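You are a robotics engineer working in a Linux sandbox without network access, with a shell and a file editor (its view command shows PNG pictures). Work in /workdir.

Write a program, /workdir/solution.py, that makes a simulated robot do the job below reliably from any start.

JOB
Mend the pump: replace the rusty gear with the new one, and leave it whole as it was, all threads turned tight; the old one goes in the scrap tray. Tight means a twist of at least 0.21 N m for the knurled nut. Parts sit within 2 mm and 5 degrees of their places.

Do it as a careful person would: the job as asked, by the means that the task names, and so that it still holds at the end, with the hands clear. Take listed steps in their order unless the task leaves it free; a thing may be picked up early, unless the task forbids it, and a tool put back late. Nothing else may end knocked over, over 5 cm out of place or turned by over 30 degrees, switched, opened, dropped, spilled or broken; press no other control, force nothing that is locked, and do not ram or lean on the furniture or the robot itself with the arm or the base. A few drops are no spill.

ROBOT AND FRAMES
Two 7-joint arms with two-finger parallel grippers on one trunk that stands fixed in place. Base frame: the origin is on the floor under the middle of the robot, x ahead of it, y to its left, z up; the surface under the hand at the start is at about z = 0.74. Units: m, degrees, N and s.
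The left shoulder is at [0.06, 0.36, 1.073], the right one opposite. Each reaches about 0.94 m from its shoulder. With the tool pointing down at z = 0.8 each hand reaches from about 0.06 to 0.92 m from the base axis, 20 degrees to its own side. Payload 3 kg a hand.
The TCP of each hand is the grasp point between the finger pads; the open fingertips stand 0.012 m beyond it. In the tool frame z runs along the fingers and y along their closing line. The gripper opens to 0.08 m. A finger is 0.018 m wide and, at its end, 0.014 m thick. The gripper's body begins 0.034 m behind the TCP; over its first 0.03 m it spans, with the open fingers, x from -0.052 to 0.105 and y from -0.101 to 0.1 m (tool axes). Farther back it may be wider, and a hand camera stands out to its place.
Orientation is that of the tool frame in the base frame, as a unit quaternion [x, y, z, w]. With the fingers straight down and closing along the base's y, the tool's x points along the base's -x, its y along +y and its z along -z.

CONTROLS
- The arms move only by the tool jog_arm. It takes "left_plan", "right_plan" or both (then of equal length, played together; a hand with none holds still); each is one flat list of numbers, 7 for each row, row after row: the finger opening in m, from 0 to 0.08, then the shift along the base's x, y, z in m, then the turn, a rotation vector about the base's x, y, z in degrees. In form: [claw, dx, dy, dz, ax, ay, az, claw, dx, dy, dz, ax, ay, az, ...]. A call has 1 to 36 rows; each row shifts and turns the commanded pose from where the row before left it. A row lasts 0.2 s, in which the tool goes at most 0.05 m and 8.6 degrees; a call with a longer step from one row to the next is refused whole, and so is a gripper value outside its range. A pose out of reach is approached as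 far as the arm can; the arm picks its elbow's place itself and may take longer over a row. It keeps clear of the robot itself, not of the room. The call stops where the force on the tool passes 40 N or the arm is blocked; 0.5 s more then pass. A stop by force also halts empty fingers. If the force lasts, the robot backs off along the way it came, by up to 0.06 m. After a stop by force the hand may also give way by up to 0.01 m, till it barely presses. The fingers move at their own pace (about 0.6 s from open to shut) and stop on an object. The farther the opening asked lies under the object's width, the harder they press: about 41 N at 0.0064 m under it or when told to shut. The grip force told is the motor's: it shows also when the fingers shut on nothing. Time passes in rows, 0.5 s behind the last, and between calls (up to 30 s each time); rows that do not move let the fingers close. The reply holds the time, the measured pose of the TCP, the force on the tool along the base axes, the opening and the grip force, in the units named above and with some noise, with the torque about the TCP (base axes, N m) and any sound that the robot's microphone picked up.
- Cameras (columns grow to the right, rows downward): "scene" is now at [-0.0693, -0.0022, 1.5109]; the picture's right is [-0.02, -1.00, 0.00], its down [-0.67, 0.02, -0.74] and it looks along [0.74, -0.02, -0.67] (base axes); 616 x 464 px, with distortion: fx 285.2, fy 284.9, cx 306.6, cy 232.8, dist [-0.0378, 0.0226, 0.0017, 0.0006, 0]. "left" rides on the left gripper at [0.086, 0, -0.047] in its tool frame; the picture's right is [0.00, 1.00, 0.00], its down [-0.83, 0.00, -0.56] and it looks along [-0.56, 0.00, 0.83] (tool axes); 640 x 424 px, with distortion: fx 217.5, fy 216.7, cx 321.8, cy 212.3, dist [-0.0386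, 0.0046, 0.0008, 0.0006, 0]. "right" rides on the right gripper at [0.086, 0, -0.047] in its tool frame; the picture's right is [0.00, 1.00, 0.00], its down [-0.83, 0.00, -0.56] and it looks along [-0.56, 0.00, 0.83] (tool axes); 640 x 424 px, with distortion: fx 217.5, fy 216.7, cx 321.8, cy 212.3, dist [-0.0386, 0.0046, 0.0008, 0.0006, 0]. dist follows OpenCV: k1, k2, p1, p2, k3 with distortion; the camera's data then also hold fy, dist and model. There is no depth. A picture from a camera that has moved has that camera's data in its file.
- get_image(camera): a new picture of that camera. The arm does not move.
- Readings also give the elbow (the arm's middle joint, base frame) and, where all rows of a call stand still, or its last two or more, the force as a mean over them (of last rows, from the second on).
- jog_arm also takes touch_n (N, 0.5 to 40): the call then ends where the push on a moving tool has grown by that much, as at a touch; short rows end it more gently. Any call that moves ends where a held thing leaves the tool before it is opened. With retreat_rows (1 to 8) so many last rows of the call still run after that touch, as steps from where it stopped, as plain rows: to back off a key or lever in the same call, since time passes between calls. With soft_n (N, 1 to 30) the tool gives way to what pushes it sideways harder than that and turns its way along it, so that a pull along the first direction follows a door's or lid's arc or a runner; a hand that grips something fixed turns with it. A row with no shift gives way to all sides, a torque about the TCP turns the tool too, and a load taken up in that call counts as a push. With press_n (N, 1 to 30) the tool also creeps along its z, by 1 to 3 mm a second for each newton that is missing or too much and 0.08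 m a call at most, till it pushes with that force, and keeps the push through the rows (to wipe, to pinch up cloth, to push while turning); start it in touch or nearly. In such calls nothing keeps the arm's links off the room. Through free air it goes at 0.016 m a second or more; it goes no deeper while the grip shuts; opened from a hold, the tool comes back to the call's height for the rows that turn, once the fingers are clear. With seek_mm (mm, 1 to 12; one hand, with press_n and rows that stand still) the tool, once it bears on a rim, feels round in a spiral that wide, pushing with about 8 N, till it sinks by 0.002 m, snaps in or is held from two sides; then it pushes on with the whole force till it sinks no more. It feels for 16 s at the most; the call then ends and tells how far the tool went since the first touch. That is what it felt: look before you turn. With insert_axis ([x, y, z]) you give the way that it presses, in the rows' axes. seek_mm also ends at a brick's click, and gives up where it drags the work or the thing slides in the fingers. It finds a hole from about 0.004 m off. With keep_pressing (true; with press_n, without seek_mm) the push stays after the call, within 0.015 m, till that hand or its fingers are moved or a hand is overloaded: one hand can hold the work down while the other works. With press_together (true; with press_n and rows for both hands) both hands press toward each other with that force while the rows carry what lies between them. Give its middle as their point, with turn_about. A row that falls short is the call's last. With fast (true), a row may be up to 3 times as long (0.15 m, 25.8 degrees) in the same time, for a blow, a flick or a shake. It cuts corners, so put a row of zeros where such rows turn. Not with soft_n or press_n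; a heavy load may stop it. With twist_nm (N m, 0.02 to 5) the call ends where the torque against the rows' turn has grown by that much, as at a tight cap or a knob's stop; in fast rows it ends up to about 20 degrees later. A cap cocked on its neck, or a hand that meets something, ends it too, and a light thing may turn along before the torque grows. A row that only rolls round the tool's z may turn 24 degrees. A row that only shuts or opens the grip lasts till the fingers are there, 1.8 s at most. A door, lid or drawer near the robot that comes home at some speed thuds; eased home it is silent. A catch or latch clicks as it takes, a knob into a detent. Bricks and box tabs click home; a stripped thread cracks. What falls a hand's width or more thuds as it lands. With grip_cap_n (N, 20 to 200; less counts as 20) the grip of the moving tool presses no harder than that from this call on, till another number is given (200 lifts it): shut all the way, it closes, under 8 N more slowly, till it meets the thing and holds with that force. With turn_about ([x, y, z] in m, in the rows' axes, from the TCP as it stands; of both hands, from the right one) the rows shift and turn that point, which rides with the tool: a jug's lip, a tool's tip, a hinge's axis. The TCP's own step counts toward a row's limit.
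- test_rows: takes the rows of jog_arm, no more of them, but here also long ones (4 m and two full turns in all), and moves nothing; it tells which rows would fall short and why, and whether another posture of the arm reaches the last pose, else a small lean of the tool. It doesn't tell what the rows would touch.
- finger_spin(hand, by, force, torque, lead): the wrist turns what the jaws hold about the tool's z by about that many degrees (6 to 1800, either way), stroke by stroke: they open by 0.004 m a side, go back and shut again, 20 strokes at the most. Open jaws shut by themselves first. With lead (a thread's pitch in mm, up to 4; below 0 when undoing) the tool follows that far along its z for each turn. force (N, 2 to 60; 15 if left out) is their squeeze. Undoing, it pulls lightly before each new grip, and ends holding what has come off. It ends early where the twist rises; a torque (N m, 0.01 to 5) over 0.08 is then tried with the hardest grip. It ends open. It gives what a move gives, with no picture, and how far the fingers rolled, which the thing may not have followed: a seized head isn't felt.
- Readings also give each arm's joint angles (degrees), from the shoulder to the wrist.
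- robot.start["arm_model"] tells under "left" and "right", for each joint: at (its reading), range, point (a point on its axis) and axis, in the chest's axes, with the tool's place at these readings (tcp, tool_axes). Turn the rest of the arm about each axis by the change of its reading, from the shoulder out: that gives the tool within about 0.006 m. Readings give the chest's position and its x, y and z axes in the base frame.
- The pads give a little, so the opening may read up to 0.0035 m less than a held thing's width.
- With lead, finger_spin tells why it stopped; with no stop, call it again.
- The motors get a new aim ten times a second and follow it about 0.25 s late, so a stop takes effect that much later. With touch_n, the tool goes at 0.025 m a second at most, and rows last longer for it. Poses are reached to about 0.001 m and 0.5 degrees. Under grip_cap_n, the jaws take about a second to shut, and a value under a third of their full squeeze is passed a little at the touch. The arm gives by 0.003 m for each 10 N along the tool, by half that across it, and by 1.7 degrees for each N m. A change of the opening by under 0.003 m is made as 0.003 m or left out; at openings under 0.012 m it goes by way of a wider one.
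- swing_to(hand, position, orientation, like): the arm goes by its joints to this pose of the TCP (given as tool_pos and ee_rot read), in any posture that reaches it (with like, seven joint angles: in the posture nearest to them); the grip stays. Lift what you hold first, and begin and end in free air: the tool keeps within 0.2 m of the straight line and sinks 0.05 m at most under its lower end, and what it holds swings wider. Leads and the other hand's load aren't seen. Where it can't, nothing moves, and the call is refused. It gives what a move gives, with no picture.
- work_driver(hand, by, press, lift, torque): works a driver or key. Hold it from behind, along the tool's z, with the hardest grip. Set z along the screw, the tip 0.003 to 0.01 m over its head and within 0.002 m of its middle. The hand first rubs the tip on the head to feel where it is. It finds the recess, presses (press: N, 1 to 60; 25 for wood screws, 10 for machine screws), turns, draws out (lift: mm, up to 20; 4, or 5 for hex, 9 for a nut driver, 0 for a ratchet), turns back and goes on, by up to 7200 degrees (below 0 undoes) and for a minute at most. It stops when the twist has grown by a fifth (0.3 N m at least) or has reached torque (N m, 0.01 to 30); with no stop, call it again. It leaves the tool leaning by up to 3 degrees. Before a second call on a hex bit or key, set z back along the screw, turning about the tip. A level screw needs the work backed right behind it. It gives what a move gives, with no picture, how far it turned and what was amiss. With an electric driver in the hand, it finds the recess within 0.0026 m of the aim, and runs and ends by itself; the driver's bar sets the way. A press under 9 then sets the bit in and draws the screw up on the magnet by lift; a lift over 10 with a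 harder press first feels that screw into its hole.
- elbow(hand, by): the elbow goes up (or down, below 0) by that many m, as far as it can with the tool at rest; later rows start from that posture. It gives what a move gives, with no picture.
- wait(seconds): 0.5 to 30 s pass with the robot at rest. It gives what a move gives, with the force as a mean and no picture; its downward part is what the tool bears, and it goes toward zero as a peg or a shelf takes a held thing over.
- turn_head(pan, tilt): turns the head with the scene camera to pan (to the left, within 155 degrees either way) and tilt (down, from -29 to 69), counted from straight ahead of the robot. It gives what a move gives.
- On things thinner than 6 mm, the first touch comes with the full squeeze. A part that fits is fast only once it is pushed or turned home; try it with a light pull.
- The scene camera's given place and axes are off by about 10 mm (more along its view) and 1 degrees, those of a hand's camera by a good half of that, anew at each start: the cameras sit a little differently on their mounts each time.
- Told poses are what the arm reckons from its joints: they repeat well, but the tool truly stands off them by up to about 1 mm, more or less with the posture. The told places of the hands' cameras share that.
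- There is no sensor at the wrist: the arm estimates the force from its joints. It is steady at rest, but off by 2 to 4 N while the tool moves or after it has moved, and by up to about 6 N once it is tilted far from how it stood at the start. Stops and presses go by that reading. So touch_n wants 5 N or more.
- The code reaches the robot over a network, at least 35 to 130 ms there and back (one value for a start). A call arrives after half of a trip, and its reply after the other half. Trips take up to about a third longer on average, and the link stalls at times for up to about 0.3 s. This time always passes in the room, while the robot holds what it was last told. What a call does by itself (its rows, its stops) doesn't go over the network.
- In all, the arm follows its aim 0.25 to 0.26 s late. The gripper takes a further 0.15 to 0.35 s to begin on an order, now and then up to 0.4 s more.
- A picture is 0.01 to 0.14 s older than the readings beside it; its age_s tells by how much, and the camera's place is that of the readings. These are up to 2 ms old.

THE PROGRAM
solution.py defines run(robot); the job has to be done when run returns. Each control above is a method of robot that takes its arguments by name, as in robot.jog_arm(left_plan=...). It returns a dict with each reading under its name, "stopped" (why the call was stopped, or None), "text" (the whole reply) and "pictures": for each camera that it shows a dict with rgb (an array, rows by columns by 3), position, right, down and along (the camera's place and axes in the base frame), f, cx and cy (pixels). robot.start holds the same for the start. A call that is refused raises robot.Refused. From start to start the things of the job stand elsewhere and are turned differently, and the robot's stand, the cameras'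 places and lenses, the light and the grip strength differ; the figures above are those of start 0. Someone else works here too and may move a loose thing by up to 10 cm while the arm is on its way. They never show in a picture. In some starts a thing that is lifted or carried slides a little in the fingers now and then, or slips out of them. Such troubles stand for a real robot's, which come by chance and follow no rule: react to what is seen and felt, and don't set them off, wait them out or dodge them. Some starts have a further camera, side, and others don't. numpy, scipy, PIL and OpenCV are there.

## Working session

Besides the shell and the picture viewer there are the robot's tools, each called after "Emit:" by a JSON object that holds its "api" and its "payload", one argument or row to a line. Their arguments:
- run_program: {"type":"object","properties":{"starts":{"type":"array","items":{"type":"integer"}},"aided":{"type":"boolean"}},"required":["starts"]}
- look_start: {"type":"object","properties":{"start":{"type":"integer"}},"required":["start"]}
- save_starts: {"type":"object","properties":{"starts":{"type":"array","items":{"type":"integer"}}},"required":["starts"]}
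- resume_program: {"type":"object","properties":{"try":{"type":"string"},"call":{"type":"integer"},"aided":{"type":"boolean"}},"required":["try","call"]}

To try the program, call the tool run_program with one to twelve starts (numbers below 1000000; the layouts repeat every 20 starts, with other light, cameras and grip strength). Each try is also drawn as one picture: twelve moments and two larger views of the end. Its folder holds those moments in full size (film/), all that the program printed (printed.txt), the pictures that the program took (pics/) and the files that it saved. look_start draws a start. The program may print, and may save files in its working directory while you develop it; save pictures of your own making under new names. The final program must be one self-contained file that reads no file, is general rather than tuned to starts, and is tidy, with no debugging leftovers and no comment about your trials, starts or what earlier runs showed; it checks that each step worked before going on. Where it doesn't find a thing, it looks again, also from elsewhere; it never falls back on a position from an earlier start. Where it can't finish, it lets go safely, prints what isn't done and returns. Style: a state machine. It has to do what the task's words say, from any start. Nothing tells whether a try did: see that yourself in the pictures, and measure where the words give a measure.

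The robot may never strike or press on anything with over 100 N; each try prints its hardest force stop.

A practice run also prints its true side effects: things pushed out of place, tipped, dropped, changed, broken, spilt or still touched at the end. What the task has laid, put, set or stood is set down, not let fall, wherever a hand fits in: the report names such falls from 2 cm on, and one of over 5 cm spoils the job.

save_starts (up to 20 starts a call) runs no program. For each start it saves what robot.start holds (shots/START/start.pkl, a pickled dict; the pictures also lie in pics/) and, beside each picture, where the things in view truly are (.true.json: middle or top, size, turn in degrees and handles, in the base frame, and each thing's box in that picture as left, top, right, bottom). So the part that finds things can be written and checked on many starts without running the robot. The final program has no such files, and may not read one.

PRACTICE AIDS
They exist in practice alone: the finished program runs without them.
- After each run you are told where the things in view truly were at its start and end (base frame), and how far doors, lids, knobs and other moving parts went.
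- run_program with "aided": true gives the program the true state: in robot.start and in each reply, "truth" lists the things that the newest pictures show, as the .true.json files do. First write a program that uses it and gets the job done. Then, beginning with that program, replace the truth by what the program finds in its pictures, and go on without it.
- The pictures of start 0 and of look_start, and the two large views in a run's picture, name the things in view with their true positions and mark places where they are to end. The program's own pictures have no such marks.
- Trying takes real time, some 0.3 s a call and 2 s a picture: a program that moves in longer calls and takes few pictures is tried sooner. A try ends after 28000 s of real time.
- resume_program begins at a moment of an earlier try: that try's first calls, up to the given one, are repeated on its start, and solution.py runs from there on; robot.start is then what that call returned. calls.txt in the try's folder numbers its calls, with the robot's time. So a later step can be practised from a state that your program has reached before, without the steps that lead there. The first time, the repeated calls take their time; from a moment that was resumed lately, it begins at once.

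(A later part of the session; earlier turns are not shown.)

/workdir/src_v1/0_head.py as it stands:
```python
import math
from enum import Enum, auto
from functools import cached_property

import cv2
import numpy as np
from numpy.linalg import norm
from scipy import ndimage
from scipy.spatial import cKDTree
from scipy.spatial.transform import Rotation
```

```bash
cd /workdir; wc -l src/*.py dbg.py; cat build.sh; cat dbg.py; cat src/0_head.py src/a_geom.py
```

```text
   12 src/0_head.py
  233 src/a_geom.py
  114 src/b_models.py
  277 src/c_fit.py
   61 src/d_table.py
  248 src/e_things.py
  194 src/f_hand.py
  312 src/g_bench.py
  172 src/h_worker.py
  456 src/i_job.py
  103 dbg.py
 2182 total
#!/bin/bash
# build.sh [dbg]
cd /workdir
python3 - "$1" <<'P'
import glob,sys
s='\n\n'.join(open(f).read().rstrip('\n')+'\n' for f in sorted(glob.glob('src/*.py')))
if sys.argv[1]: s+=open('dbg.py').read()
compile(s,'s','exec'); open('solution.py','w').write(s); print(len(s.split('\n')),'lines')
P


# ======================= development only =======================
import time as _time, pickle as _pickle, traceback as _tb
np.set_printoptions(precision=1,suppress=True,linewidth=220)
_LOG=open('log.txt','w',buffering=1); _J=[None]; _T0=_time.time(); _TRUTH={}; _N=[0]; _print=print
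def log(*a):
    t=max(h.readings['time'] for h in _J[0].hands) if _J[0] else 0
    _print(f'{t:6.1f}',*a,file=_LOG)
def print(*a):
    _print(*a); log('>>',*a)
def _p(T):
    return f'({T[0,3]*1e3:.1f},{T[1,3]*1e3:.1f},{T[2,3]*1e3:.1f}) tilt {tilt_of(T):.1f} yaw {bearing(T[:3,0]):.1f}'
def _t(h,T):
    return f'({T[0,3]*1e3:.1f},{T[1,3]*1e3:.1f},{T[2,3]*1e3:.1f}) yaw {h.yaw_of(T):.1f} lean {lean_of(T)}'
def _truth(thing):
    key={'cover':'pump cover','tray':'scrap tray','block':'gear block'}.get(thing.name,'knurled nut' if 'nut' in thing.name else thing.name)
    c=[t for t in _TRUTH.get('now',[]) if t['name']==key and 'centre' in t]
    if not c or thing.pose is None: return ''
    t=min(c,key=lambda t:norm(np.array(t['centre'])-thing.middle))
    return f" | truth-est {(np.array(t['centre'])-thing.middle)*1e3} tilt {t['tilt']} yaw {t['yaw']}"
def _wrap(cls,name,after):
    f=getattr(cls,name)
    def g(self,*a,**k):
        t=_time.process_time(); r=f(self,*a,**k); after(self,r,_time.process_time()-t,*a,**k); return r
    setattr(cls,name,g)
def _state(name):
    f=getattr(Job,name)
    def g(self):
        _J[0]=self; log('==',name.upper(),self.part.name if self.part else '',self.goal.name if self.goal else '',f'real {_time.time()-_T0:.0f} cpu {_time.process_time():.0f} call {_N[0]}')
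        return f(self)
    setattr(Job,name,g)
for _s in State:
    if _s is not State.END: _state(_s.name.lower())
_jog0=Hand.jog
def _jog(h,rows,**k):
    try: return _jog0(h,rows,**k)
    finally:
        snd=[x for x in h.readings['text'].split('\n') if 'sound' in x.lower() or 'heard' in x.lower()]; st=h.readings['stopped']
        log('   jog',h.name[0],len(rows),k or '',_t(h,h.pose),'gap',round(h.gap*1e3,1),'F',np.array(h.reading('contact_force')),'err',(h.pose-h.aim)[:3,3]*1e3,'elb',round(h.reading('elbow')[2],2),'STOP '+st[:110] if st else '',*snd)
Hand.jog=_jog
_wrap(Hand,'can_pass',lambda h,r,dt,*p:log('   can_pass',h.name,r,*[_t(h,T) for T in p]))
_SC=[]
for _c in (Box,Gear,Nut,Flange): _wrap(_c,'likeness',lambda s,r,dt,views,pose,bl:_SC.append(f'{r:.2f}@{tilt_of(pose):.0f}'))
def _sc():
    s=' '.join(sorted(_SC)[::-1][:3] if len(_SC)>3 else _SC); _SC.clear(); return s
def _ident(b,r,dt,th,views,pt):
    old=th.pose; th.pose=r[0]; _META.setdefault('identify',[]).append((th.name,[v.n for v in views],pt,old))
    log('  identify',th.name,f'{r[1]:.2f}','near',pt*1e3,_p(th.pose) if r[1] else '',_sc(),f'{dt:.1f}s',_truth(th), f'seat-miss {(th.pose-th.seat)[:3,3]*1e3}' if r[1] and th.seat is not None and th.on_pump else ''); th.pose=old
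_wrap(Bench,'identify',_ident)
_wrap(Bench,'confirm',lambda b,r,dt,th,v:log('  confirm',th.name,r,_p(th.pose),_sc(),_truth(th)))
_wrap(Bench,'read_teeth',lambda b,r,dt,*a:log('  teeth',bearing(b.drive[:3,0])))
_wrap(Bench,'error_in',lambda b,r,dt,v:r.any() and log('   anchor',r*1e3))
_wrap(Bench,'leads',lambda b,r,dt,th,v:log('  leads',th.name,*[p[:2]*1e3 for p in r[:6]],f'{dt:.1f}s'))
_wrap(Worker,'measure',lambda w,r,dt:log('  pump',_p(w.bench.pump),*[(h.name,(h.mount.pose-h.mount.told)[:3,3]*1e3,h.offset*1e3,h.mount.grey*100,round(h.mount.clarity,2)) for h in w.hands]))
_lal=Worker.look_at_load
def _look_at_load(self):
    g=self.hand.grip
    try: return _lal(self)
    finally:
        n=self.hand.grip; log('  load',self.hand.load.name,'grip change',(n-g)[:3,3]*1e3,rotation_vector(n@inverse(g)),_p(self.hand.load.pose),_sc(),_truth(self.hand.load), 'target-miss',(self.hand.load.pose-self.target)[:3,3]*1e3)
Worker.look_at_load=_look_at_load
class _R:
    def __init__(s,r): s._r=r; s.start=r.start; s.Refused=r.Refused
    def __getattr__(s,n):
        def f(**k):
            _N[0]+=1; r=getattr(s._r,n)(**k)
            if 'truth' in r: _TRUTH['now']=r['truth']
            if n=='get_image': log('   pic',_N[0],k['camera'])
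            if n=='test_rows' and 'fall short' in r['text']: log('   ',r['text'][:200].replace('\n',' '))
            return r
        return f
def _look(h,v,dt):
    v.n=_N[0]
    _META[_N[0]]=dict(told=v.tool,gap=v.gap,mount=v.mount.pose,mtold=v.mount.told,grey=v.mount.grey,clarity=v.mount.clarity,hand=h.name,grip=h.grip,
        things={t.name:t.pose for t in _J[0].bench.things} if _J[0].bench else None,pump=_J[0].bench.pump if _J[0].bench else None)
    _META[_N[0]]['truth']=_TRUTH.get('now'); _META[_N[0]]['load']=h.load and h.load.name
    _pickle.dump(_META,open('meta.pkl','wb'))
_META={}; _wrap(Hand,'look',_look)
DROP=0.0
_rng=np.random.default_rng(); _ga=Hand.go_along; _INCARRY=[0]; _DROPS=[0]
def _go_along(h,path):
    if _INCARRY[0] and h.load is not None and _DROPS[0]<7 and _rng.random()<DROP:
        _DROPS[0]+=1; k=_rng.integers(2,max(3,len(path)-3)); path=path[:k+4]; rows=h.rows(path); h.aim=path[-1]
        for r in rows[k:]: r[0]=min(OPEN,h.gap+0.008)
        log('DROP',h.load.name,_p(path[k]@h.grip)); h.jog(rows); h.jog([[0.0]+[0]*6]); raise Trouble('dropped for a test')
    return _ga(h,path)
Hand.go_along=_go_along
_carry=Job.carry
def _c(self):
    _INCARRY[0]=1
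    try: return _carry(self)
    finally: _INCARRY[0]=0
Job.carry=_c
def run(robot):
    try: Job(_R(robot)).run()
    except Exception: log(_tb.format_exc()); raise
_keu=Hand.keep_elbow_up
def _k(h):
    z=h.reading('elbow')[2]; p=h.pose; _keu(h)
    if z!=h.reading('elbow')[2]: log('  elbow',h.name,z,h.reading('elbow')[2],(h.pose-p)[:3,3]*1e3)
Hand.keep_elbow_up=_k
MOST_TROUBLES=4
import math
from contextlib import suppress
from enum import Enum, auto
from functools import cached_property

import cv2
import numpy as np
from numpy.linalg import norm
from scipy import ndimage
from scipy.optimize import least_squares, minimize
from scipy.spatial import ConvexHull, cKDTree
from scipy.spatial.transform import Rotation
# ----------------------------------------------------------------------------
# Poses (4 x 4 matrices; lengths in m, angles in degrees)
# ----------------------------------------------------------------------------

MM = 0.001
UP = np.array([0.0, 0.0, 1.0])


def first(items):
    return items[0]


def shift(x=0.0, y=0.0, z=0.0):
    T = np.eye(4)
    T[:3, 3] = x, y, z
    return T


def turn(x=0.0, y=0.0, z=0.0):
    """The pose that turns by the rotation vector (x, y, z)."""
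    T = np.eye(4)
    T[:3, :3] = cv2.Rodrigues(np.radians([x, y, z]))[0]
    return T


def inverse(T):
    I = np.eye(4)
    I[:3, :3] = T[:3, :3].T
    I[:3, 3] = -I[:3, :3] @ T[:3, 3]
    return I


def carry(T, points):
    return points @ T[:3, :3].T + T[:3, 3]


def placed(T, position):
    """T's orientation at another position."""
    return shift(*(np.asarray(position) - T[:3, 3])) @ T


def nudged(T, x):
    """T shifted by x[:3] and turned about its own origin by x[3:6], in the outer axes."""
    return placed(turn(*x[3:6]) @ T, T[:3, 3] + x[:3])


def rotation_vector(T):
    return Rotation.from_matrix(T[:3, :3]).as_rotvec(degrees=True)


def angle_between(a, b):
    cosine = np.dot(a, b) / max(norm(a) * norm(b), 1e-12)
    return math.degrees(math.acos(min(max(cosine, -1), 1)))


def bearing(v):
    return math.degrees(math.atan2(v[1], v[0]))


def wrapped(angle, period=360.0):
    return (angle + period / 2) % period - period / 2


def tilt_of(T):
    return angle_between(T[:3, 2], UP)


def distance(A, B):
    return norm(A[:3, 3] - B[:3, 3])


def twist_between(A, B):
    return norm(rotation_vector(inverse(A) @ B))


def at_height(point, z):
    return np.array([point[0], point[1], z])


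def level_with(T, z):
    return shift(z=z - T[2, 3]) @ T


def raised_to(T, z):
    return level_with(T, max(z, T[2, 3]))


def stance(position, yaw, lean=(0, 0)):
    """A tool pose: pointing down, turned by yaw, then leaning by a level rotation vector."""
    return shift(*position) @ turn(*lean) @ turn(z=yaw) @ np.diag([-1.0, 1, -1, 1])


def lean_of(tool):
    axis = np.array([tool[1, 2], -tool[0, 2]])
    return axis / max(norm(axis), 1e-9) * angle_between(tool[:3, 2], -UP)


# ----------------------------------------------------------------------------
# Shapes: convex prisms, with the edges that show in a picture
# ----------------------------------------------------------------------------

def circle(radius, x=0.0, y=0.0, corners=28):
    a = np.linspace(0, 2 * np.pi, corners, endpoint=False)
    return np.c_[x + radius * np.cos(a), y + radius * np.sin(a)]


def oblong(length, width, radius=0.0, x=0.0, y=0.0):
    """A rectangle with rounded corners."""
    outline = []
    for k, (sx, sy) in enumerate(((1, 1), (-1, 1), (-1, -1), (1, -1))):
        for a in np.radians(90 * k + np.linspace(0, 90, 6 if radius else 1)):
            outline.append((x + sx * (length / 2 - radius) + radius * math.cos(a),
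                            y + sy * (width / 2 - radius) + radius * math.sin(a)))
    return np.array(outline)


def along_outline(outline, spacing):
    """Evenly spaced points on a closed outline, and its direction at each."""
    steps = np.roll(outline, -1, axis=0) - outline
    ends = np.r_[0, np.cumsum(norm(steps, axis=1))]
    count = max(4, round(ends[-1] / spacing))
    s = (np.arange(count) + 0.5) * ends[-1] / count
    k = np.searchsorted(ends, s) - 1
    direction = steps[k] / norm(steps[k], axis=1)[:, None]
    return outline[k] + direction * (s - ends[k])[:, None], direction


class Shape:
    """A rigid shape. It is described in mm and kept in m.

    Each edge point has two normals; it shows where the eye is on the same side of both.
    """

    def __init__(self, spacing):
        self.spacing = spacing
        self.normals, self.offsets, self.first_face = np.zeros((0, 3)), np.zeros(0), []
        self.points, self.tangents = np.zeros((0, 3)), np.zeros((0, 3))
        self.facing = np.zeros((0, 2, 3))
        self.skin = np.zeros((0, 3))
        self.radius, self.middle = 0.0, np.zeros(3)

    def _edge(self, points, tangents, facing, frame):
        axes = frame[:3, :3].T
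        self.points = np.r_[self.points, carry(frame, points * MM)]
        self.tangents = np.r_[self.tangents, tangents @ axes * self.spacing * MM]
        self.facing = np.r_[self.facing, np.broadcast_to(facing, (len(points), 2, 3)) @ axes]
        return self

    def _faces(self, normals, offsets, first_face):
        self.first_face += [len(self.offsets) + k for k in first_face]
        self.normals, self.offsets = np.r_[self.normals, normals], np.r_[self.offsets, offsets]

    def _cover(self, points):
        self.skin = np.r_[self.skin, points]
        self.radius = norm(self.skin, axis=1).max()
        self.middle = (self.skin.min(0) + self.skin.max(0)) / 2
        return self

    def join(self, other, x, z):
        """Adds another shape, shifted along x and z."""
        by = np.array([x, 0, z]) * MM
        self._faces(other.normals, other.offsets + other.normals @ by, other.first_face)
        self._edge((other.points + by) / MM, other.tangents / (self.spacing * MM), other.facing, np.eye(4))
        return self._cover(other.skin + by)

    def curve(self, outline, z, side=0, frame=np.eye(4), where=None):
        """A closed edge at height z. Side 1 keeps its near side alone, -1 its far side."""
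        p, t = along_outline(outline, self.spacing)
        if where:
            p, t = p[where(p)], t[where(p)]
        t = np.c_[t, np.zeros(len(t))]
        facing = np.stack([side * np.cross(t, UP), np.tile(UP, (len(t), 1))], 1)
        return self._edge(np.c_[p, np.full(len(p), z)], t, facing, frame)

    def line(self, a, b, frame=np.eye(4), facing=0.0):
        a, b = np.array(a, float), np.array(b, float)
        count = max(1, round(norm(b - a) / self.spacing))
        points = a + np.outer((np.arange(count) + 0.5) / count, b - a)
        return self._edge(points, np.tile((b - a) / norm(b - a), (count, 1)), facing, frame)

    def prism(self, outline, low, high, edges="", frame=np.eye(4)):
        """A solid over a convex, anticlockwise outline, with the edges that are named."""
        steps = np.roll(outline, -1, axis=0) - outline
        out = np.c_[steps[:, 1], -steps[:, 0], 0 * steps[:, 0]] / norm(steps, axis=1)[:, None]
        normals = np.r_[out, [UP, -UP]] @ frame[:3, :3].T
        offsets = np.r_[(out[:, :2] * outline).sum(1), high, -low] * MM + normals @ frame[:3, 3]
        self._faces(normals, offsets, [0])
        if "top" in edges:
            self.curve(outline, high, frame=frame)
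        if "bottom" in edges:
            self.curve(outline, low, frame=frame)
        if "sides" in edges:
            for k, corner in enumerate(outline):
                self.line((*corner, low), (*corner, high), frame, (out[k - 1], -out[k]))
        gap = 3 * self.spacing
        rim, middle = along_outline(outline, gap)[0], outline.mean(0)
        rings = max(1, round(norm(rim - middle, axis=1).min() / gap))
        layers = [(rim, z) for z in np.linspace(low, high, 2 + int((high - low) / gap))]
        layers += [(middle + (rim - middle) * k / rings, z)
                   for k in range(1, rings) for z in (low, high)]
        skin = np.concatenate([np.c_[ring, np.full(len(ring), z)] for ring, z in layers])
        return self._cover(carry(frame, skin * MM))

    def distances(self, points, widened=0.0):
        """How far points (in the shape's frame) lie outside it at least; below 0 inside."""
        beyond = points @ self.normals.T - self.offsets - widened * norm(self.normals[:, :2], axis=1)
        return np.maximum.reduceat(beyond, self.first_face, axis=1).min(1)

    @cached_property
    def corners(self):
        return self.skin[ConvexHull(self.skin).vertices]

    def hides(self, points, eye):
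        """Which of the points (in the shape's frame) it hides from the eye."""
        hidden = np.zeros(len(points), bool)
        rays = points - eye
        near = norm(np.cross(rays, eye), axis=1) < self.radius * norm(rays, axis=1)
        if near.any():
            offsets = self.offsets - 0.4 * MM
            at_point = (points[near] @ self.normals.T - offsets).astype(np.float32)
            at_eye = (self.normals @ eye - offsets).astype(np.float32)
            crossing = at_point / (at_point - at_eye + 1e-12)
            enters = np.where(at_point > 0, np.where(at_eye > 0, 2, crossing), 0)
            leaves = np.where((at_point <= 0) & (at_eye > 0), crossing, 1)
            hidden[near] = (np.maximum.reduceat(enters, self.first_face, axis=1)
                            < np.minimum.reduceat(leaves, self.first_face, axis=1)).any(1)
        return hidden

    def edges_from(self, eye):
        """The indices of the edge points that show from the eye (in the shape's frame)."""
        sides = (self.facing * (eye - self.points)[:, None]).sum(2)
        shown = np.flatnonzero(sides[:, 0] * sides[:, 1] >= 0)
        return shown[~self.hides(self.points[shown], eye)]
```

```bash
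cd /workdir; cat src/e_things.py src/f_hand.py
```

```text
# ----------------------------------------------------------------------------
# Things: how they look, how they may lie, and how they can be gripped
# ----------------------------------------------------------------------------

# Hues are redness and blueness against the table's, with a tolerance.
STEEL, TEAL, BRASS = ((0, 0), 0.1), ((-0.6, -0.06), 0.36), ((0.3, -0.8), 0.4)
RUST, RED, WOOD = ((0.42, -0.2), 0.28), ((1.1, -0.1), 0.5), ((0.25, -0.47), 0.17)

# How far a fit may move a thing along and about the axes.
ON_A_LEVEL, ANY_WAY = (0.004, 0.004, 1e-5, 0.01, 0.01, 4), (0.004, 0.004, 0.003, 3, 3, 6)
SNUGLY, LOOSELY = (MM, 0.5 * MM, MM, 0.1, 0.05, 2), (0.003, MM, 0.003, 0.1, 4, 2)     # in the fingers


class Thing:
    """A loose thing.

    `rests` are the tilts that it can lie at, `steps` those from which it settles to a lower rest.
    `period` is its symmetry, and `lead_in` the height over its seat from which the pump guides it.
    """

    rests, steps = (0,), ()
    berth = None    # where it is best parked

    def __init__(self, name, shape, size, look, period, seat=None):
        self.name, self.shape, self.size, self.look, self.period = name, shape, size * MM, look, period
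        self.pose = self.seat = seat

    @property
    def middle(self):
        return carry(self.pose, self.shape.middle)

    @property
    def on_pump(self):
        """Whether it is in or over its seat."""
        return self.pose is not None and norm((self.pose - self.seat)[:2, 3]) < 8 * MM

    @property
    def seated(self):
        return self.on_pump and self.matches(self.pose, self.seat)

    @property
    def entry(self):
        """The pose to which it goes down by itself."""
        return self.seat

    def matches(self, pose, wanted):
        miss = (pose - wanted)[:3, 3]
        return norm(miss[:2]) < 2 * MM and abs(miss[2]) < 1.3 * MM and self.askew(pose, wanted) < 3

    def askew(self, pose, wanted):
        return twist_between(pose, wanted)

    def alike(self, pose):
        """The poses that are as good as this one."""
        return [pose]

    def spun(self, pose):
        """The poses that it may have been turned to by a touch."""
        return [pose @ turn(z=a) for a in (0, -3, 3)]

    def may_enter(self, grip):
        """Whether it can be put in its seat from this pose in the tool frame."""
        return True

    def mask(self, view):
        return view.hue_within(*self.look) & ~view.bare

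    def likeness(self, views, pose, blockers):
        """How well the views show it at this pose, by its edges and its hue."""
        skin, hits = carry(pose, self.shape.skin), []
        for view in views:
            x, y = view.pixels(skin[view.sees(skin, [*view.hand, *blockers])]).astype(int).T
            hits.extend(view.hue_within(*self.look)[y, x])
        return agreement(views, self.shape, pose, blockers) * min(1, 2.5 * sum(hits) / (len(hits) + 1))

    def fits(self, views, poses, reach, blockers):
        """The likeliest poses near the given ones."""
        return best_fits(views, self.shape, poses, reach, ANY_WAY, blockers)

    def checked(self, view, blockers):
        """Its pose, moved a little on its level to where a view shows it."""
        return best_fits([view], self.shape, [self.pose], 0.006, ON_A_LEVEL, blockers)[0]

    def lying(self, point, yaw, tilt=0.0, spin=0.0):
        """Its pose at rest on a level, with its middle above a point of that level."""
        T = turn(z=yaw) @ turn(y=tilt) @ turn(z=spin)
        lowest = carry(T, self.shape.skin)[:, 2].min() if tilt else 0
        return placed(T, point - [*carry(T, self.shape.middle)[:2], lowest])

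    def rest_poses(self, point):
        poses = []
        for tilt in self.rests:
            yaws = np.arange(0, 360, 12.0) if tilt % 180 else np.arange(0, self.period, 5.0)
            poses += [self.lying(point, yaw, tilt, self.period / 2) for yaw in yaws]
        return poses

    def tumbled(self, views, points, pump):
        """Sets of poses at any tilt near points of the levels that it may have fallen on."""
        return []

    def set_poses(self, point, tilt, grip):
        """The poses in which a hand with this grip may set it down at a point."""
        spin = 90 - bearing(grip[1, :3])
        return [self.lying(point, yaw, tilt, spin + flip)
                for flip in ((0, 180) if tilt else (0,)) for yaw in np.arange(0, 360, 30.0)]


class Box(Thing):
    """The tray or the block. Its edges are soft, so it is known by the patch of its hue."""

    def evidence(self, view, blockers):
        """For each pixel: 1 if it has the hue, 0 if it may be hidden, else -1."""
        hidden = np.any([view.silhouette(shape, T) for shape, T in [*view.hand, *blockers]], axis=0)
        return np.where(self.mask(view), 1, hidden - 1).astype(np.float32)

    def likeness(self, views, pose, blockers):
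        hits = misses = 0
        for view in views:
            evidence, inside = self.evidence(view, blockers), view.silhouette(self.shape, pose)
            border = cv2.dilate(inside, np.ones((25, 25))) > inside
            hits += (evidence[inside > 0] > 0).sum()
            misses += (evidence[inside > 0] < 0).sum() + (evidence[border] > 0).sum()
        return (hits / (hits + misses + 50)) ** 3

    def fits(self, views, poses, reach, blockers):
        evidence = [self.evidence(view, blockers) for view in views]
        return [covering(views, evidence, self.shape, pose, (0, 1, 5)) for pose in poses[::9]]

    def checked(self, view, blockers):
        return self.pose


class Grasp:
    """A way to take a thing: the tool in the thing's frame, and the width that it closes on."""

    def __init__(self, tool, width, slack, drawback):
        self.tool, self.drawback = tool, drawback
        self.width, self.opening = width * MM, (width + slack) * MM


class Flange(Thing):
    """The cover or the wear plate, taken across its width."""

    lead_in = 16 * MM

    def __init__(self, name, shape, look, period, seat, grip_height, rests):
        super().__init__(name, shape, 80, look, period, seat)
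        self.grip_height, self.rests = grip_height, rests

    def grasps(self):
        return [Grasp(stance((x * MM, 0, (self.grip_height + higher) * MM), yaw), 58, slack,
                      abs(x) + 30 * higher)
                for x in (0, -20, 20, -40, 40) for yaw in (0, 180) for higher, slack in ((0, 20), (2, 10))]

    def tumbled(self, views, points, pump):
        evidence = []
        for view in views:
            mask, body = self.mask(view), view.silhouette(BODY, pump) > 0
            on_body = np.where(mask, 0.15 if self.look is TEAL else 1, -0.4)
            evidence.append(np.where(body, on_body, 2 * mask - 1).astype(np.float32))
        ways = [turn(z=yaw) @ turn(x=tilt) for yaw in range(0, self.period, 180) for tilt in self.rests]
        for point in points:
            for yaw in range(0, 180, 45):
                pose = covering(views, evidence, self.shape, self.lying(point, yaw), range(6))
                middle = shift(*self.shape.middle)
                yield [pose @ middle @ way @ turn(z=a) @ inverse(middle) for way in ways for a in (0, -2, 2)], 0.008


class Round(Thing):
    """A gear or a nut, taken across its axis with the closing line level."""

    def holds(self, slant):
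        """Height, width and slack of its grips, for a tool at this angle to its axis."""
        raise NotImplementedError

    def askew(self, pose, wanted):
        return angle_between(pose[:3, 2], wanted[:3, 2])

    def tumbled(self, views, points, pump):
        tilts = [(yaw, tilt) for tilt in range(6, 180, 12)
                 for yaw in np.arange(0, 360, 12 / math.sin(math.radians(tilt)))]
        for point in points:
            yield [self.lying(point, yaw, tilt, spin) for yaw, tilt in tilts for spin in self.spins], 0.025

    def grasps(self):
        axis = self.pose[:3, 2]
        yaws = np.arange(0, 360, 15.0) if norm(axis[:2]) < 0.15 else bearing(axis) + np.array([0, 180])
        found = []
        for yaw in yaws:
            for lean in np.arange(-55, 56, 5.0) if axis[2] < 0.99 else np.arange(-50, 51, 10.0):
                tool = inverse(self.pose) @ stance((0, 0, 0), yaw) @ turn(y=lean)
                slant = angle_between(tool[:3, 2], -UP)
                back = shift(z=-3.5 * MM * (slant > 30))
                found += [Grasp(placed(tool, height * MM * UP) @ back, width, slack, abs(lean) + slant)
                          for height, width, slack in self.holds(slant)]
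        return found


class Gear(Round):
    rests, spins, lead_in = (0, 43, 90, 127, 180), (0, TOOTH / 2), 16 * MM

    def __init__(self, name, look, seat):
        super().__init__(name, GEAR, 45, look, TOOTH, seat)

    def holds(self, slant):
        a = math.radians(slant)
        by_shaft = [(36.8 + (12 - 3.5 * (slant > 30)) * math.cos(a) + 9 * math.sin(a), 14, 16)] * (slant <= 90)
        return by_shaft + ([(24.5, 44, 16)] if tilt_of(self.pose) > 20 else [])

    def likeness(self, views, pose, blockers):
        """A gear on its side shows only some of its edges: its faces are in the shade."""
        return super().likeness(views, pose, blockers) * (1.45 if 25 < tilt_of(pose) < 155 else 1)

    def alike(self, pose):
        return [pose @ turn(z=k * TOOTH) for k in range(TEETH)]

    def spun(self, pose):
        return [pose @ turn(z=a * TOOTH / 7) for a in range(-3, 4)]


class Nut(Round):
    rests, spins, lead_in = (0, 73, 90, 180), (0,), 0
    steps = (112,)

    def __init__(self, name, seat):
        super().__init__(name, NUT, 28, STEEL, 5.0, seat)
        self.tight, self.jammed = True, False

    @property
    def entry(self):
        return self.seat @ shift(z=THREAD)

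    def upright_on_stud(self):
        """Its pose, set right on the stud's axis."""
        return self.seat @ shift(z=(self.pose - self.seat)[2, 3]) @ turn(
            z=bearing(self.pose[:3, 0]) - bearing(self.seat[:3, 0]))

    def holds(self, slant):
        return [(26.5, 28, 11)] + ([(5.5, 16, 20)] if slant > 110 else [])

    def alike(self, pose):
        return [pose @ turn(z=a) for a in np.arange(0, 360, 15.0)]

    def spun(self, pose):
        return [pose]

    def may_enter(self, grip):
        return norm(grip[:2, 3]) < 0.012 and angle_between(grip[:3, 2], -UP) < 6
# ----------------------------------------------------------------------------
# A hand
# ----------------------------------------------------------------------------

OPEN = 0.08
SWING = 7.2     # degrees a row


class Trouble(Exception):
    """A step did not go as it should."""


class OutOfReach(Trouble):
    """The arm did not get to where it was sent."""


def eased(length):
    """The shares of a way, row by row, that is `length` rows long at full pace."""
    count = 1
    while True:
        pace = np.minimum(np.minimum(np.arange(count) + 1, count - np.arange(count)), 3) / 3
        if pace.sum() >= length:
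            return np.cumsum(pace) / pace.sum()
        count += 1


class Hand:
    """An arm with its gripper and camera.

    `aim` is where the tool was last sent, `offset` how far it stands off the pose that it tells.
    """

    def __init__(self, robot, name):
        self.robot, self.name, self.readings = robot, name, robot.start
        model = robot.start["arm_model"][name]
        self.shoulder = robot.start["chest position"] + np.dot(model["point"][0], robot.start["chest axes"])
        rolls = -np.dot(model["axis"][6], model["tool_axes"][2]) * np.array(model["range"][6])
        self.mid_roll, self.roll_span = rolls.mean(), np.ptp(rolls) / 2 - 9
        self.mount = Mount(inverse(self.told) @ camera_pose(self.picture()))
        self.aim, self.offset, self.claw = self.told, np.zeros(3), OPEN
        self.load = self.grip = None

    def reading(self, key):
        return self.readings[f"{self.name}_{key}"]

    @property
    def gap(self):
        return self.reading("finger_gap")

    @property
    def told(self):
        T = shift(*self.reading("tool_pos"))
        T[:3, :3] = Rotation.from_quat(self.reading("ee_rot")).as_matrix()
        return T

    @property
    def pose(self):
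        return shift(*self.offset) @ self.told

    def correct(self, error, views):
        """Takes note that the tool truly stands, and stood in the views, so much farther on."""
        self.offset, self.aim = self.offset + error, shift(*error) @ self.aim
        for view in views:
            view.tool = shift(*error) @ view.tool

    def picture(self):
        return self.robot.get_image(camera=self.name)["pictures"][self.name]

    def look(self):
        return View(self.picture(), self.mount, self.pose[:3, 3], self.gap)

    # What the arm can do

    def mid_yaw(self, position):
        return bearing(position - self.shoulder) + self.mid_roll

    def yaws(self, position, step):
        """The yaws that the wrist can take at a position."""
        count = round(2 * self.roll_span / step) + 1
        return self.mid_yaw(position) + np.linspace(1 - self.roll_span, self.roll_span - 1, count)

    def yaw_of(self, tool):
        """The yaw of a tool pose, counted the way the wrist has to roll to it."""
        middle = self.mid_yaw(tool[:3, 3])
        return middle + wrapped(bearing(-(turn(*-lean_of(tool)) @ tool)[:3, 0]) - middle)

    def wrist(self, tool):
        along = tool[:3, 2]
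        back = tool[:3, 3] - 0.21 * along
        inward = self.shoulder - back
        inward -= along * (inward @ along)
        return back + 0.088 * inward / norm(inward)

    def reaches(self, tool):
        lean = norm(lean_of(tool))
        return (lean < 58 and 0.27 < norm(self.wrist(tool) - self.shoulder) < 0.705
                and abs(self.yaw_of(tool) - self.mid_yaw(tool[:3, 3])) < self.roll_span - lean / 2)

    def parts(self, tool, gap):
        """The hand's solids at a pose, each with the room that it needs at its sides."""
        return [(PALM, tool, 6 * MM), *[(*finger, 3 * MM) for finger in fingers(tool, gap)],
                (WRIST, shift(*self.wrist(tool)), 0)]

    def fits(self, tool, gap, obstacles, margin=0.0):
        """Whether the hand can be at a pose with an opening."""
        return self.reaches(tool) and obstacles.leave_room(self.parts(tool, gap), margin)

    def way(self, start, end, step=0.04, swing=SWING):
        """The poses, row by row, of a straight move."""
        a, b = (np.r_[T[:3, 3], self.yaw_of(T), lean_of(T)] for T in (start, end))
        length = max(norm((b - a)[:3]) / step, norm((b - a)[3:]) / swing)
        return [stance(c[:3], c[3], c[4:]) for c in a + np.outer(eased(length), b - a)]

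    def path(self, poses, **pace):
        """The poses, row by row, from the aim through these, with a rest at each."""
        return [pose for start, end in zip([self.aim, *poses], poses)
                for pose in (*self.way(start, end, **pace), end)]

    def rows(self, path):
        return [[self.claw, *(b - a)[:3, 3], *rotation_vector(b @ inverse(a))]
                for a, b in zip([self.aim, *path], path)]

    def plan(self, rows):
        return {f"{self.name}_plan": [float(number) for row in rows for number in row]}

    def can_pass(self, *poses):
        rows = self.rows(self.path(poses, step=1.0, swing=100.0))
        return "fall short" not in self.robot.test_rows(**self.plan(rows))["text"]

    # Moves

    def jog(self, rows, **stops):
        """Plays rows. Returns whether they ran to their end, and not to one of the stops."""
        for k in range(0, len(rows), 36):
            self.readings = self.robot.jog_arm(**self.plan(rows[k:k + 36]), **stops)
            why = self.readings["stopped"]
            if why:
                self.aim = self.pose
                if "asked" in why or ("touch_n" in stops and "force" in why):
                    return False
                raise Trouble(f"the {self.name} hand {why}")
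        return True

    def follow(self, path, **stops):
        rows, self.aim = self.rows(path), path[-1]
        return self.jog(rows, **stops)

    def move(self, *poses, step=0.04, swing=SWING, **stops):
        """Leads the tool through the poses. Returns whether it got there without a stop."""
        return self.follow(self.path(poses, step=step, swing=swing), **stops)

    def go_along(self, path):
        """Follows a path through free air, and makes sure of being at its end."""
        end = path[-1]
        for _ in range(2):
            self.follow(path)
            if distance(self.pose, end) < 2.5 * MM and twist_between(self.pose, end) < 1.2:
                return
            self.aim = self.pose
            if distance(self.pose, end) > 0.015:
                break
            path = self.path([end], step=0.015)
        raise OutOfReach(f"the {self.name} hand does not get where it is sent")

    def keep_elbow_up(self):
        if self.reading("elbow")[2] < self.shoulder[2] + 0.13:
            self.readings = self.robot.elbow(hand=self.name, by=0.15)
            self.aim = self.pose

    def go(self, *poses, **pace):
        self.go_along(self.path(poses, **pace))

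    def settle(self):
        """Takes up the last bit by which the arm misses its aim."""
        for _ in range(4):
            miss = (self.pose - self.aim)[:3, 3]
            if norm(miss[:2]) < 0.4 * MM and abs(miss[2]) < 0.8 * MM:
                break
            self.jog([[self.claw, *-0.7 * miss, 0, 0, 0]])

    def set_fingers(self, *openings):
        """Takes the fingers through the openings; a jolt on the way is no reason to give up."""
        self.claw, rows = openings[-1], [[opening] + [0] * 6 for opening in openings]
        try:
            self.jog(rows)
        except Trouble:
            self.jog(rows)

    def let_go(self, opening):
        """Takes the push off what is held, and opens."""
        self.load = None
        if distance(self.pose, self.aim) > 0.7 * MM:
            self.move(self.pose)
        self.set_fingers(opening)
```

```bash
cd /workdir; cat src/g_bench.py
```

```text
# ----------------------------------------------------------------------------
# What is known of the bench, and what can be done there
# ----------------------------------------------------------------------------

TABLE_Z = 0.74              # about; the pump's foot tells it exactly
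USUAL, SURE, DOUBTFUL, LIKELY, HINT = 0.56, 0.5, 0.38, 0.3, 0.2     # degrees of likeness
MARGIN = 0.015              # the room that a travelling hand keeps


def pump_near(views, poses, reach):
    """The whole pump's likeliest pose near one of these."""
    found = best_fits(views, PUMP, poses, reach, [0.01, 0.01, 0.002, 0.01, 0.01, 4], count=3)
    return max(found, key=lambda pose: agreement(views, PUMP, pose))


def spot_pump(view):
    """The whole pump's pose from one view, or None."""
    middle = view.on_level(view.centre, TABLE_Z + 0.05)
    for point in spots([view], [view.hue_within(*TEAL)], middle, 0.6, 0.09, ())[:4]:
        poses = [shift(*at_height(point, TABLE_Z)) @ turn(z=yaw) for yaw in range(0, 360, 5)]
        pump = pump_near([view], poses, 0.04)
        if agreement([view], PUMP, pump) > LIKELY:
            return pump
    return None


def calibrate(views, pump):
    """Fits a camera's mount and the pump's pose to views from several sides. Returns that pose."""
    mount, start = views[0].mount, views[0].mount.pose
    spread = np.array([0.003] * 3 + [0.7] * 3 + [0.005] * 3 + [2])

    def moved(x):
        mount.pose = nudged(start, x)
        return nudged(pump, np.r_[x[6:9], 0, 0, x[9]])

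    def corners(poses):
        return np.ravel([view.pixels(carry(pose, PUMP.corners[::8])) for view, pose in zip(views, poses)])

    def scene(x):
        pose = moved(x)
        return [(view, PUMP, pose, view.hand) for view in views] + pads_in(views[0])

    shown = corners([pump_near([view], [pump @ turn(z=a) for a in range(-4, 5, 2)], 0.025) for view in views])
    rough = least_squares(lambda u: np.r_[(corners([moved(u * spread)] * len(views)) - shown) / 6, u],
                          np.zeros(10), loss="soft_l1").x * spread
    found = moved(fit(scene, rough, spread, (5, 4, 3, 2, 1.5)))
    return max(found, found @ turn(z=180), key=lambda pose: agreement(
        views, SHAFT, pose @ shift(GEAR_X * MM, 0, GEAR_Z * MM), [(PUMP, pose)]))


def set_grey(view, pump):
    """Takes the table's hue in a camera from a ring round the pump."""
    ring = np.c_[np.r_[circle(0.13, corners=60), circle(0.15, corners=60)], np.zeros(120)]
    ring = carry(pump, ring)
    x, y = view.pixels(ring[view.sees(ring, [*view.hand, (PUMP, pump)])]).astype(int).T
    view.mount.grey = np.median(view.raw_hue[y, x], axis=0)


def nearest_views(views, point):
    """The three nearest views that have a point in sight."""
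    views = [view for view in views if view.sees(point[None], view.hand)[0]]
    return sorted(views, key=lambda view: norm(view.camera[:3, 3] - point))[:3]


class Obstacles:
    """Points on everything that a hand has to keep off."""

    def __init__(self, solids, table):
        self.solid_points = np.concatenate([carry(T, shape.skin) for shape, T in solids])
        self.points, self.level = np.r_[self.solid_points, table.bank], table.z

    @cached_property
    def plan_view(self):
        return cKDTree(self.solid_points[:, :2])

    def room_at(self, points):
        """How far each of the points is from the solids, seen from above."""
        return self.plan_view.query(points[:, :2])[0]

    def leave_room(self, parts, margin=0.0):
        if any(carry(T, shape.skin)[:, 2].min() < self.level + margin for shape, T, _ in parts):
            return False
        for shape, T, widened in parts:
            near = self.points[norm(self.points - T[:3, 3], axis=1) < shape.radius + 2 * (margin + widened)]
            if len(near) and shape.distances(carry(inverse(T), near), widened).min() < margin:
                return False
        return True


class Bench:
    """The pump, its parts and the things round it. A new bench has the pump whole."""

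    def __init__(self, pump):
        def seat(x, z):
            return pump @ shift(x * MM, 0, z * MM)

        self.pump, self.table = pump, TableMap(pump[:3, 3])
        self.drive = seat(GEAR_X, GEAR_Z) @ turn(z=180)
        self.rusty = Gear("rusty gear", RUST, seat(-GEAR_X, GEAR_Z) @ turn(z=180))
        self.new = Gear("new gear", STEEL, self.rusty.seat)
        self.new.pose = None
        self.plate = Flange("wear plate", PLATE, BRASS, 180, seat(0, PLATE_Z), 13.6, (0,))
        self.cover = Flange("cover", COVER, TEAL, 360, seat(0, COVER_Z), 15.5, (0, 180))
        self.nuts = [Nut("far nut", seat(-STUD_X, NUT_Z)), Nut("shaft-side nut", seat(STUD_X, NUT_Z))]
        self.tray, self.block = Box("tray", TRAY, 110, RED, 180), Box("block", BLOCK, 65, WOOD, 180)
        self.parts = [self.rusty, self.new, self.plate, self.cover, *self.nuts]
        self.things = [*self.parts, self.tray, self.block]
        # Parked in a row in front of the pump, no part has to be carried over another.
        for part, y in zip((self.plate, self.cover, *self.nuts), (0.09, -0.09, -0.23, -0.3)):
            part.berth = pump[:3, 3] + (-0.145, y, 0)

    def solids(self, without=None):
        return [(CASING, self.pump), (SHAFT, self.drive)] + [
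            (thing.shape, thing.pose) for thing in self.things
            if thing is not without and thing.pose is not None]

    def obstacles(self, without=None):
        return Obstacles(self.solids(without), self.table)

    def is_scrapped(self, pose):
        """Whether a gear at this pose is in the tray."""
        return self.tray.pose is not None and bool(
            (abs(carry(inverse(self.tray.pose) @ pose, GEAR.middle)) < (0.068, 0.053, 0.04)).all())

    def is_in_the_way(self, part):
        """Whether a part is on the pump, or leans against it."""
        skin = carry(inverse(self.pump) @ part.pose, part.shape.skin)
        return bool((BODY.distances(skin[skin[:, 2] > 0.045] * (1, 1, 0) + 0.03 * UP) < 0.025).any())

    def is_done(self, part):
        if part is self.rusty:
            return self.is_scrapped(part.pose)
        return part.seated and (part not in self.nuts or part.tight)

    # Finding things

    def leads(self, thing, views):
        """Points on the table at which the views show something like the thing."""
        level = self.pump[:3, 3] + thing.shape.middle[2] * UP
        found = spots(views, [thing.mask(view) for view in views], level, 0.6, thing.size,
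                      self.solids(thing))
        return [p for p in found if self.table.room_at(circle(thing.size, *p[:2])).max() > 0.01]

    def levels_at(self, point, without):
        """A point on each of the levels that a thing may lie on near this point, the nearest first."""
        tops = [(self.table.z, 0.0)]
        for shape, T in [(BODY, self.pump), (BASE, self.pump), *self.solids(without)[2:]]:
            skin = carry(T, shape.skin)
            top = skin[:, 2].min() + 4 * MM if shape is TRAY else np.quantile(skin[:, 2], 0.75)
            if shape not in (GEAR, NUT):
                tops.append((top, norm((skin - point)[:, :2], axis=1).min()))
        tops = sorted((gap > 5 * MM, -z) for z, gap in tops if gap < 0.025)
        return [at_height(point, -z) for _, z in tops[:3]]

    def guesses(self, thing, views, point):
        """Sets of poses that a thing near this point may have, and how far they may be off."""
        if thing.pose is not None and norm((thing.middle - point)[:2]) < 0.02:
            yield thing.spun(thing.pose), 0.008
        if thing.seat is not None and norm((thing.seat[:3, 3] - point)[:2]) < 0.03:
            yield [pose @ shift(z=z * MM) for pose in thing.spun(thing.seat) for z in range(0, 36, 2)], 0.004
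        points = self.levels_at(point, thing)
        for level in points:
            yield thing.rest_poses(level), 0.015 + thing.size / 3
        yield from thing.tumbled(views, points, self.pump)

    def is_possible(self, thing, pose):
        """Whether a thing can be at a pose: not sunk in the table, nor where its twin is."""
        return (carry(pose, thing.shape.skin)[:, 2].min() > self.table.z - 3 * MM
                and not any(shape is thing.shape and distance(T, pose) < 0.012
                            for shape, T in self.solids(thing)))

    def identify(self, thing, views, point):
        """The likeliest pose of a thing near a point in the views, with its likeness."""
        blockers, best, found = self.solids(thing), 0, None
        for poses, reach in self.guesses(thing, views, point):
            to_beat = best * 1.15
            for pose in thing.fits(views, poses, reach, blockers):
                likeness = thing.likeness(views, pose, blockers)
                if likeness > max(best, to_beat) and self.is_possible(thing, pose):
                    best, found = likeness, pose
            if best > SURE:
                break
        return found, best

    def note(self, thing, pose):
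        """Takes note of a thing's pose; if that is all but flat on the table, as exactly so."""
        if thing.pose is not None and thing.period == 180 and twist_between(pose, thing.pose) > 90:
            pose = pose @ turn(z=180)
        if tilt_of(pose) < 2.5 and abs(pose[2, 3] - self.table.z) < 2 * MM:
            pose = thing.lying(at_height(carry(pose, thing.shape.middle), self.table.z), bearing(pose[:3, 0]))
        thing.pose = pose

    def confirm(self, thing, view):
        """Checks in one view that a thing is still where it was found, and refines its place."""
        blockers = self.solids(thing)
        pose = thing.checked(view, blockers)
        there = thing.likeness([view], pose, blockers) > LIKELY
        if there:
            thing.pose = pose
        return there

    def in_fingers(self, thing, view, grip):
        """The pose of a held thing in a view, and its likeness. It may have slid or swung."""
        blockers, axes = self.solids(thing), view.tool[:3, (0, 2)].T

        def fitted(grips, reach, spread):
            found = search([view], thing.shape, [view.tool @ grip for grip in grips], reach, axes, blockers)
            poses = [refined([view], thing.shape, pose, spread, blockers, view.tool) for _, pose in found[:4]]
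            return max(((thing.likeness([view], pose, blockers), pose) for pose in poses), key=first)

        as_taken = fitted([grip], 0.002, SNUGLY)[0]
        slides = [shift(x * MM, 0, z * MM) for x in range(-10, 11, 5) for z in range(-3, 19, 3)]
        likeness, pose = fitted([slide @ spun for slide in slides for spun in thing.spun(grip)], 0.004, LOOSELY)
        if max(as_taken, likeness) < SURE:
            swung = [slide @ turn(y=a) @ grip for slide in slides for a in (-30, -22, -15, -8, 8, 15, 22, 30)]
            likeness, pose = max((likeness, pose), fitted(swung, 0.004, LOOSELY), key=first)
        return (pose, likeness) if likeness > as_taken + 0.08 else (view.tool @ grip, as_taken)

    def error_in(self, view):
        """How far the tool truly stood off its pose in a view, by where the casing shows."""
        if norm(view.camera[:3, 3] - self.pump[:3, 3]) < 0.26:
            blockers = self.solids()[1:]
            shown = refined([view], CASING, self.pump, [MM] * 3 + [0.01] * 3, blockers)
            length = Trace(view, CASING, shown, [*view.hand, *blockers]).weights.sum()
            if length > 450 and agreement([view], CASING, shown, blockers) > DOUBTFUL:
                return (self.pump - shown)[:3, 3]
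        return np.zeros(3)

    def read_teeth(self, view, blockers):
        """Turns the new gear's seat so that its teeth go between the drive gear's."""
        blockers = [(CASING, self.pump), *blockers]
        drive = best_fits([view], DRIVE_GEAR, self.new.spun(self.drive), 0.0015,
                          [0.001, 0.001, 1e-5, 0.01, 0.01, 5], blockers)[0]
        if agreement([view], DRIVE_GEAR, drive, blockers) > LIKELY:
            turned = wrapped(bearing(drive[:3, 0]) - bearing(self.drive[:3, 0]), TOOTH)
            self.drive, self.new.seat = self.drive @ turn(z=turned), self.new.seat @ turn(z=-turned)

    def viewpoint(self, hand, point, earlier, lowest, without):
        """A tool pose from which the camera sees a point well, from a side that is new."""
        inward = at_height(hand.shoulder - point, 0)
        options = []
        for back in (0, 0.04, 0.08, 0.13, 0.2):
            for height in lowest + np.array([0, 0.03, 0.07, 0.12, 0.2]):
                position = point + back * inward / norm(inward) + height * UP
                for yaw in hand.yaws(position, 25):
                    tool = stance(position, yaw)
                    camera = tool @ hand.mount.pose
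                    ray = point - camera[:3, 3]
                    apart = min([40] + [angle_between(ray, point - v.camera[:3, 3]) for v in earlier])
                    aside = max(angle_between(ray, camera[:3, 2]) - 20, 0)
                    roll = abs(yaw - hand.yaw_of(hand.aim))
                    options.append((300 * norm(ray) + aside - apart + roll / 25, tool, camera[:3, 3]))
        obstacles = self.obstacles()
        solids = [(shape, T) for shape, T in self.solids(without)
                  if shape.distances(carry(inverse(T), point[None]))[0] > 0]
        for _, tool, eye in sorted(options, key=first):
            if hand.fits(tool, OPEN, obstacles, MARGIN):
                if not any(shape.hides(carry(inverse(T), point[None]), carry(inverse(T), eye))[0]
                           for shape, T in solids):
                    return tool
        return None

    # Places and grasps

    def are_free(self, points, obstacles, radius=0.0):
        """Which of the points have bare table and no solid round them."""
        return ((self.table.room_at(points) > radius + 0.02)
                & (obstacles.room_at(points) > radius + 0.04))

    def parking(self, thing, hands, near=None):
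        """Free points on the table within reach of the hands, near a point or the thing's berth."""
        points = self.table.cells[::3, ::3].reshape(-1, 3)
        for hand in hands:
            points = points[abs(norm((points - hand.shoulder)[:, :2], axis=1) - 0.54) < 0.19]
        points = points[self.are_free(points, self.obstacles(thing), thing.size / 2)]
        if thing is not self.new and self.new.pose is not None:
            points = points[norm(points - self.new.middle, axis=1) > thing.shape.radius + 0.09]
        best, chosen = next(point for point in (near, thing.berth, thing.middle) if point is not None), []
        for point in points[np.argsort(norm(points - best, axis=1))]:
            if len(chosen) < 14 and all(norm(point - other) > 0.035 for other in chosen):
                chosen.append(point)
        return chosen

    def drag_for(self, thing, hands):
        """A hand, its tool pose on top of a thing, and the shift by which it can draw that clear."""
        obstacles, skin = self.obstacles(thing), carry(thing.pose, thing.shape.skin)
        top = skin[norm((skin - thing.middle)[:, :2], axis=1) < 0.015, 2].max()
        tip = at_height(thing.middle, top + FINGERTIP)
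        least_room = min(obstacles.room_at(skin).min() - MM, 5 * MM)
        ways = [(point - thing.middle) * (1, 1, 0) for point in self.parking(thing, hands[:1], thing.middle)]
        for way in [way * np.clip(norm(way), 0.04, 0.08) / norm(way) for way in ways]:
            steps = np.outer(np.linspace(0, 1, 6), way)
            if all(obstacles.room_at(skin + step).min() >= least_room for step in steps):
                for hand in hands:
                    for yaw in hand.yaws(tip, 15):
                        if all(hand.fits(stance(tip + step, yaw), 0.0, obstacles) for step in steps):
                            return hand, stance(tip, yaw), way
        raise Trouble(f"no hand can take or draw the {thing.name} as it lies")

    def in_tray(self):
        return [carry(self.tray.pose, np.array([x, y, 4]) * MM)
                for x, y in ((0, 0), (30, 0), (-30, 0), (30, 18), (-30, 18), (30, -18), (-30, -18))]

    @staticmethod
    def landing(hand, grip, opening, choices, yaw, obstacles):
        """The first pose out of sets of choices to which a hand with this grip can take a thing."""
        for poses in choices:
            options = [(pose, pose @ inverse(grip)) for pose in poses]
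            for pose, tool in sorted(options, key=lambda option: abs(hand.yaw_of(option[1]) - yaw)):
                if hand.fits(tool, opening, obstacles):
                    return pose
        return None
```

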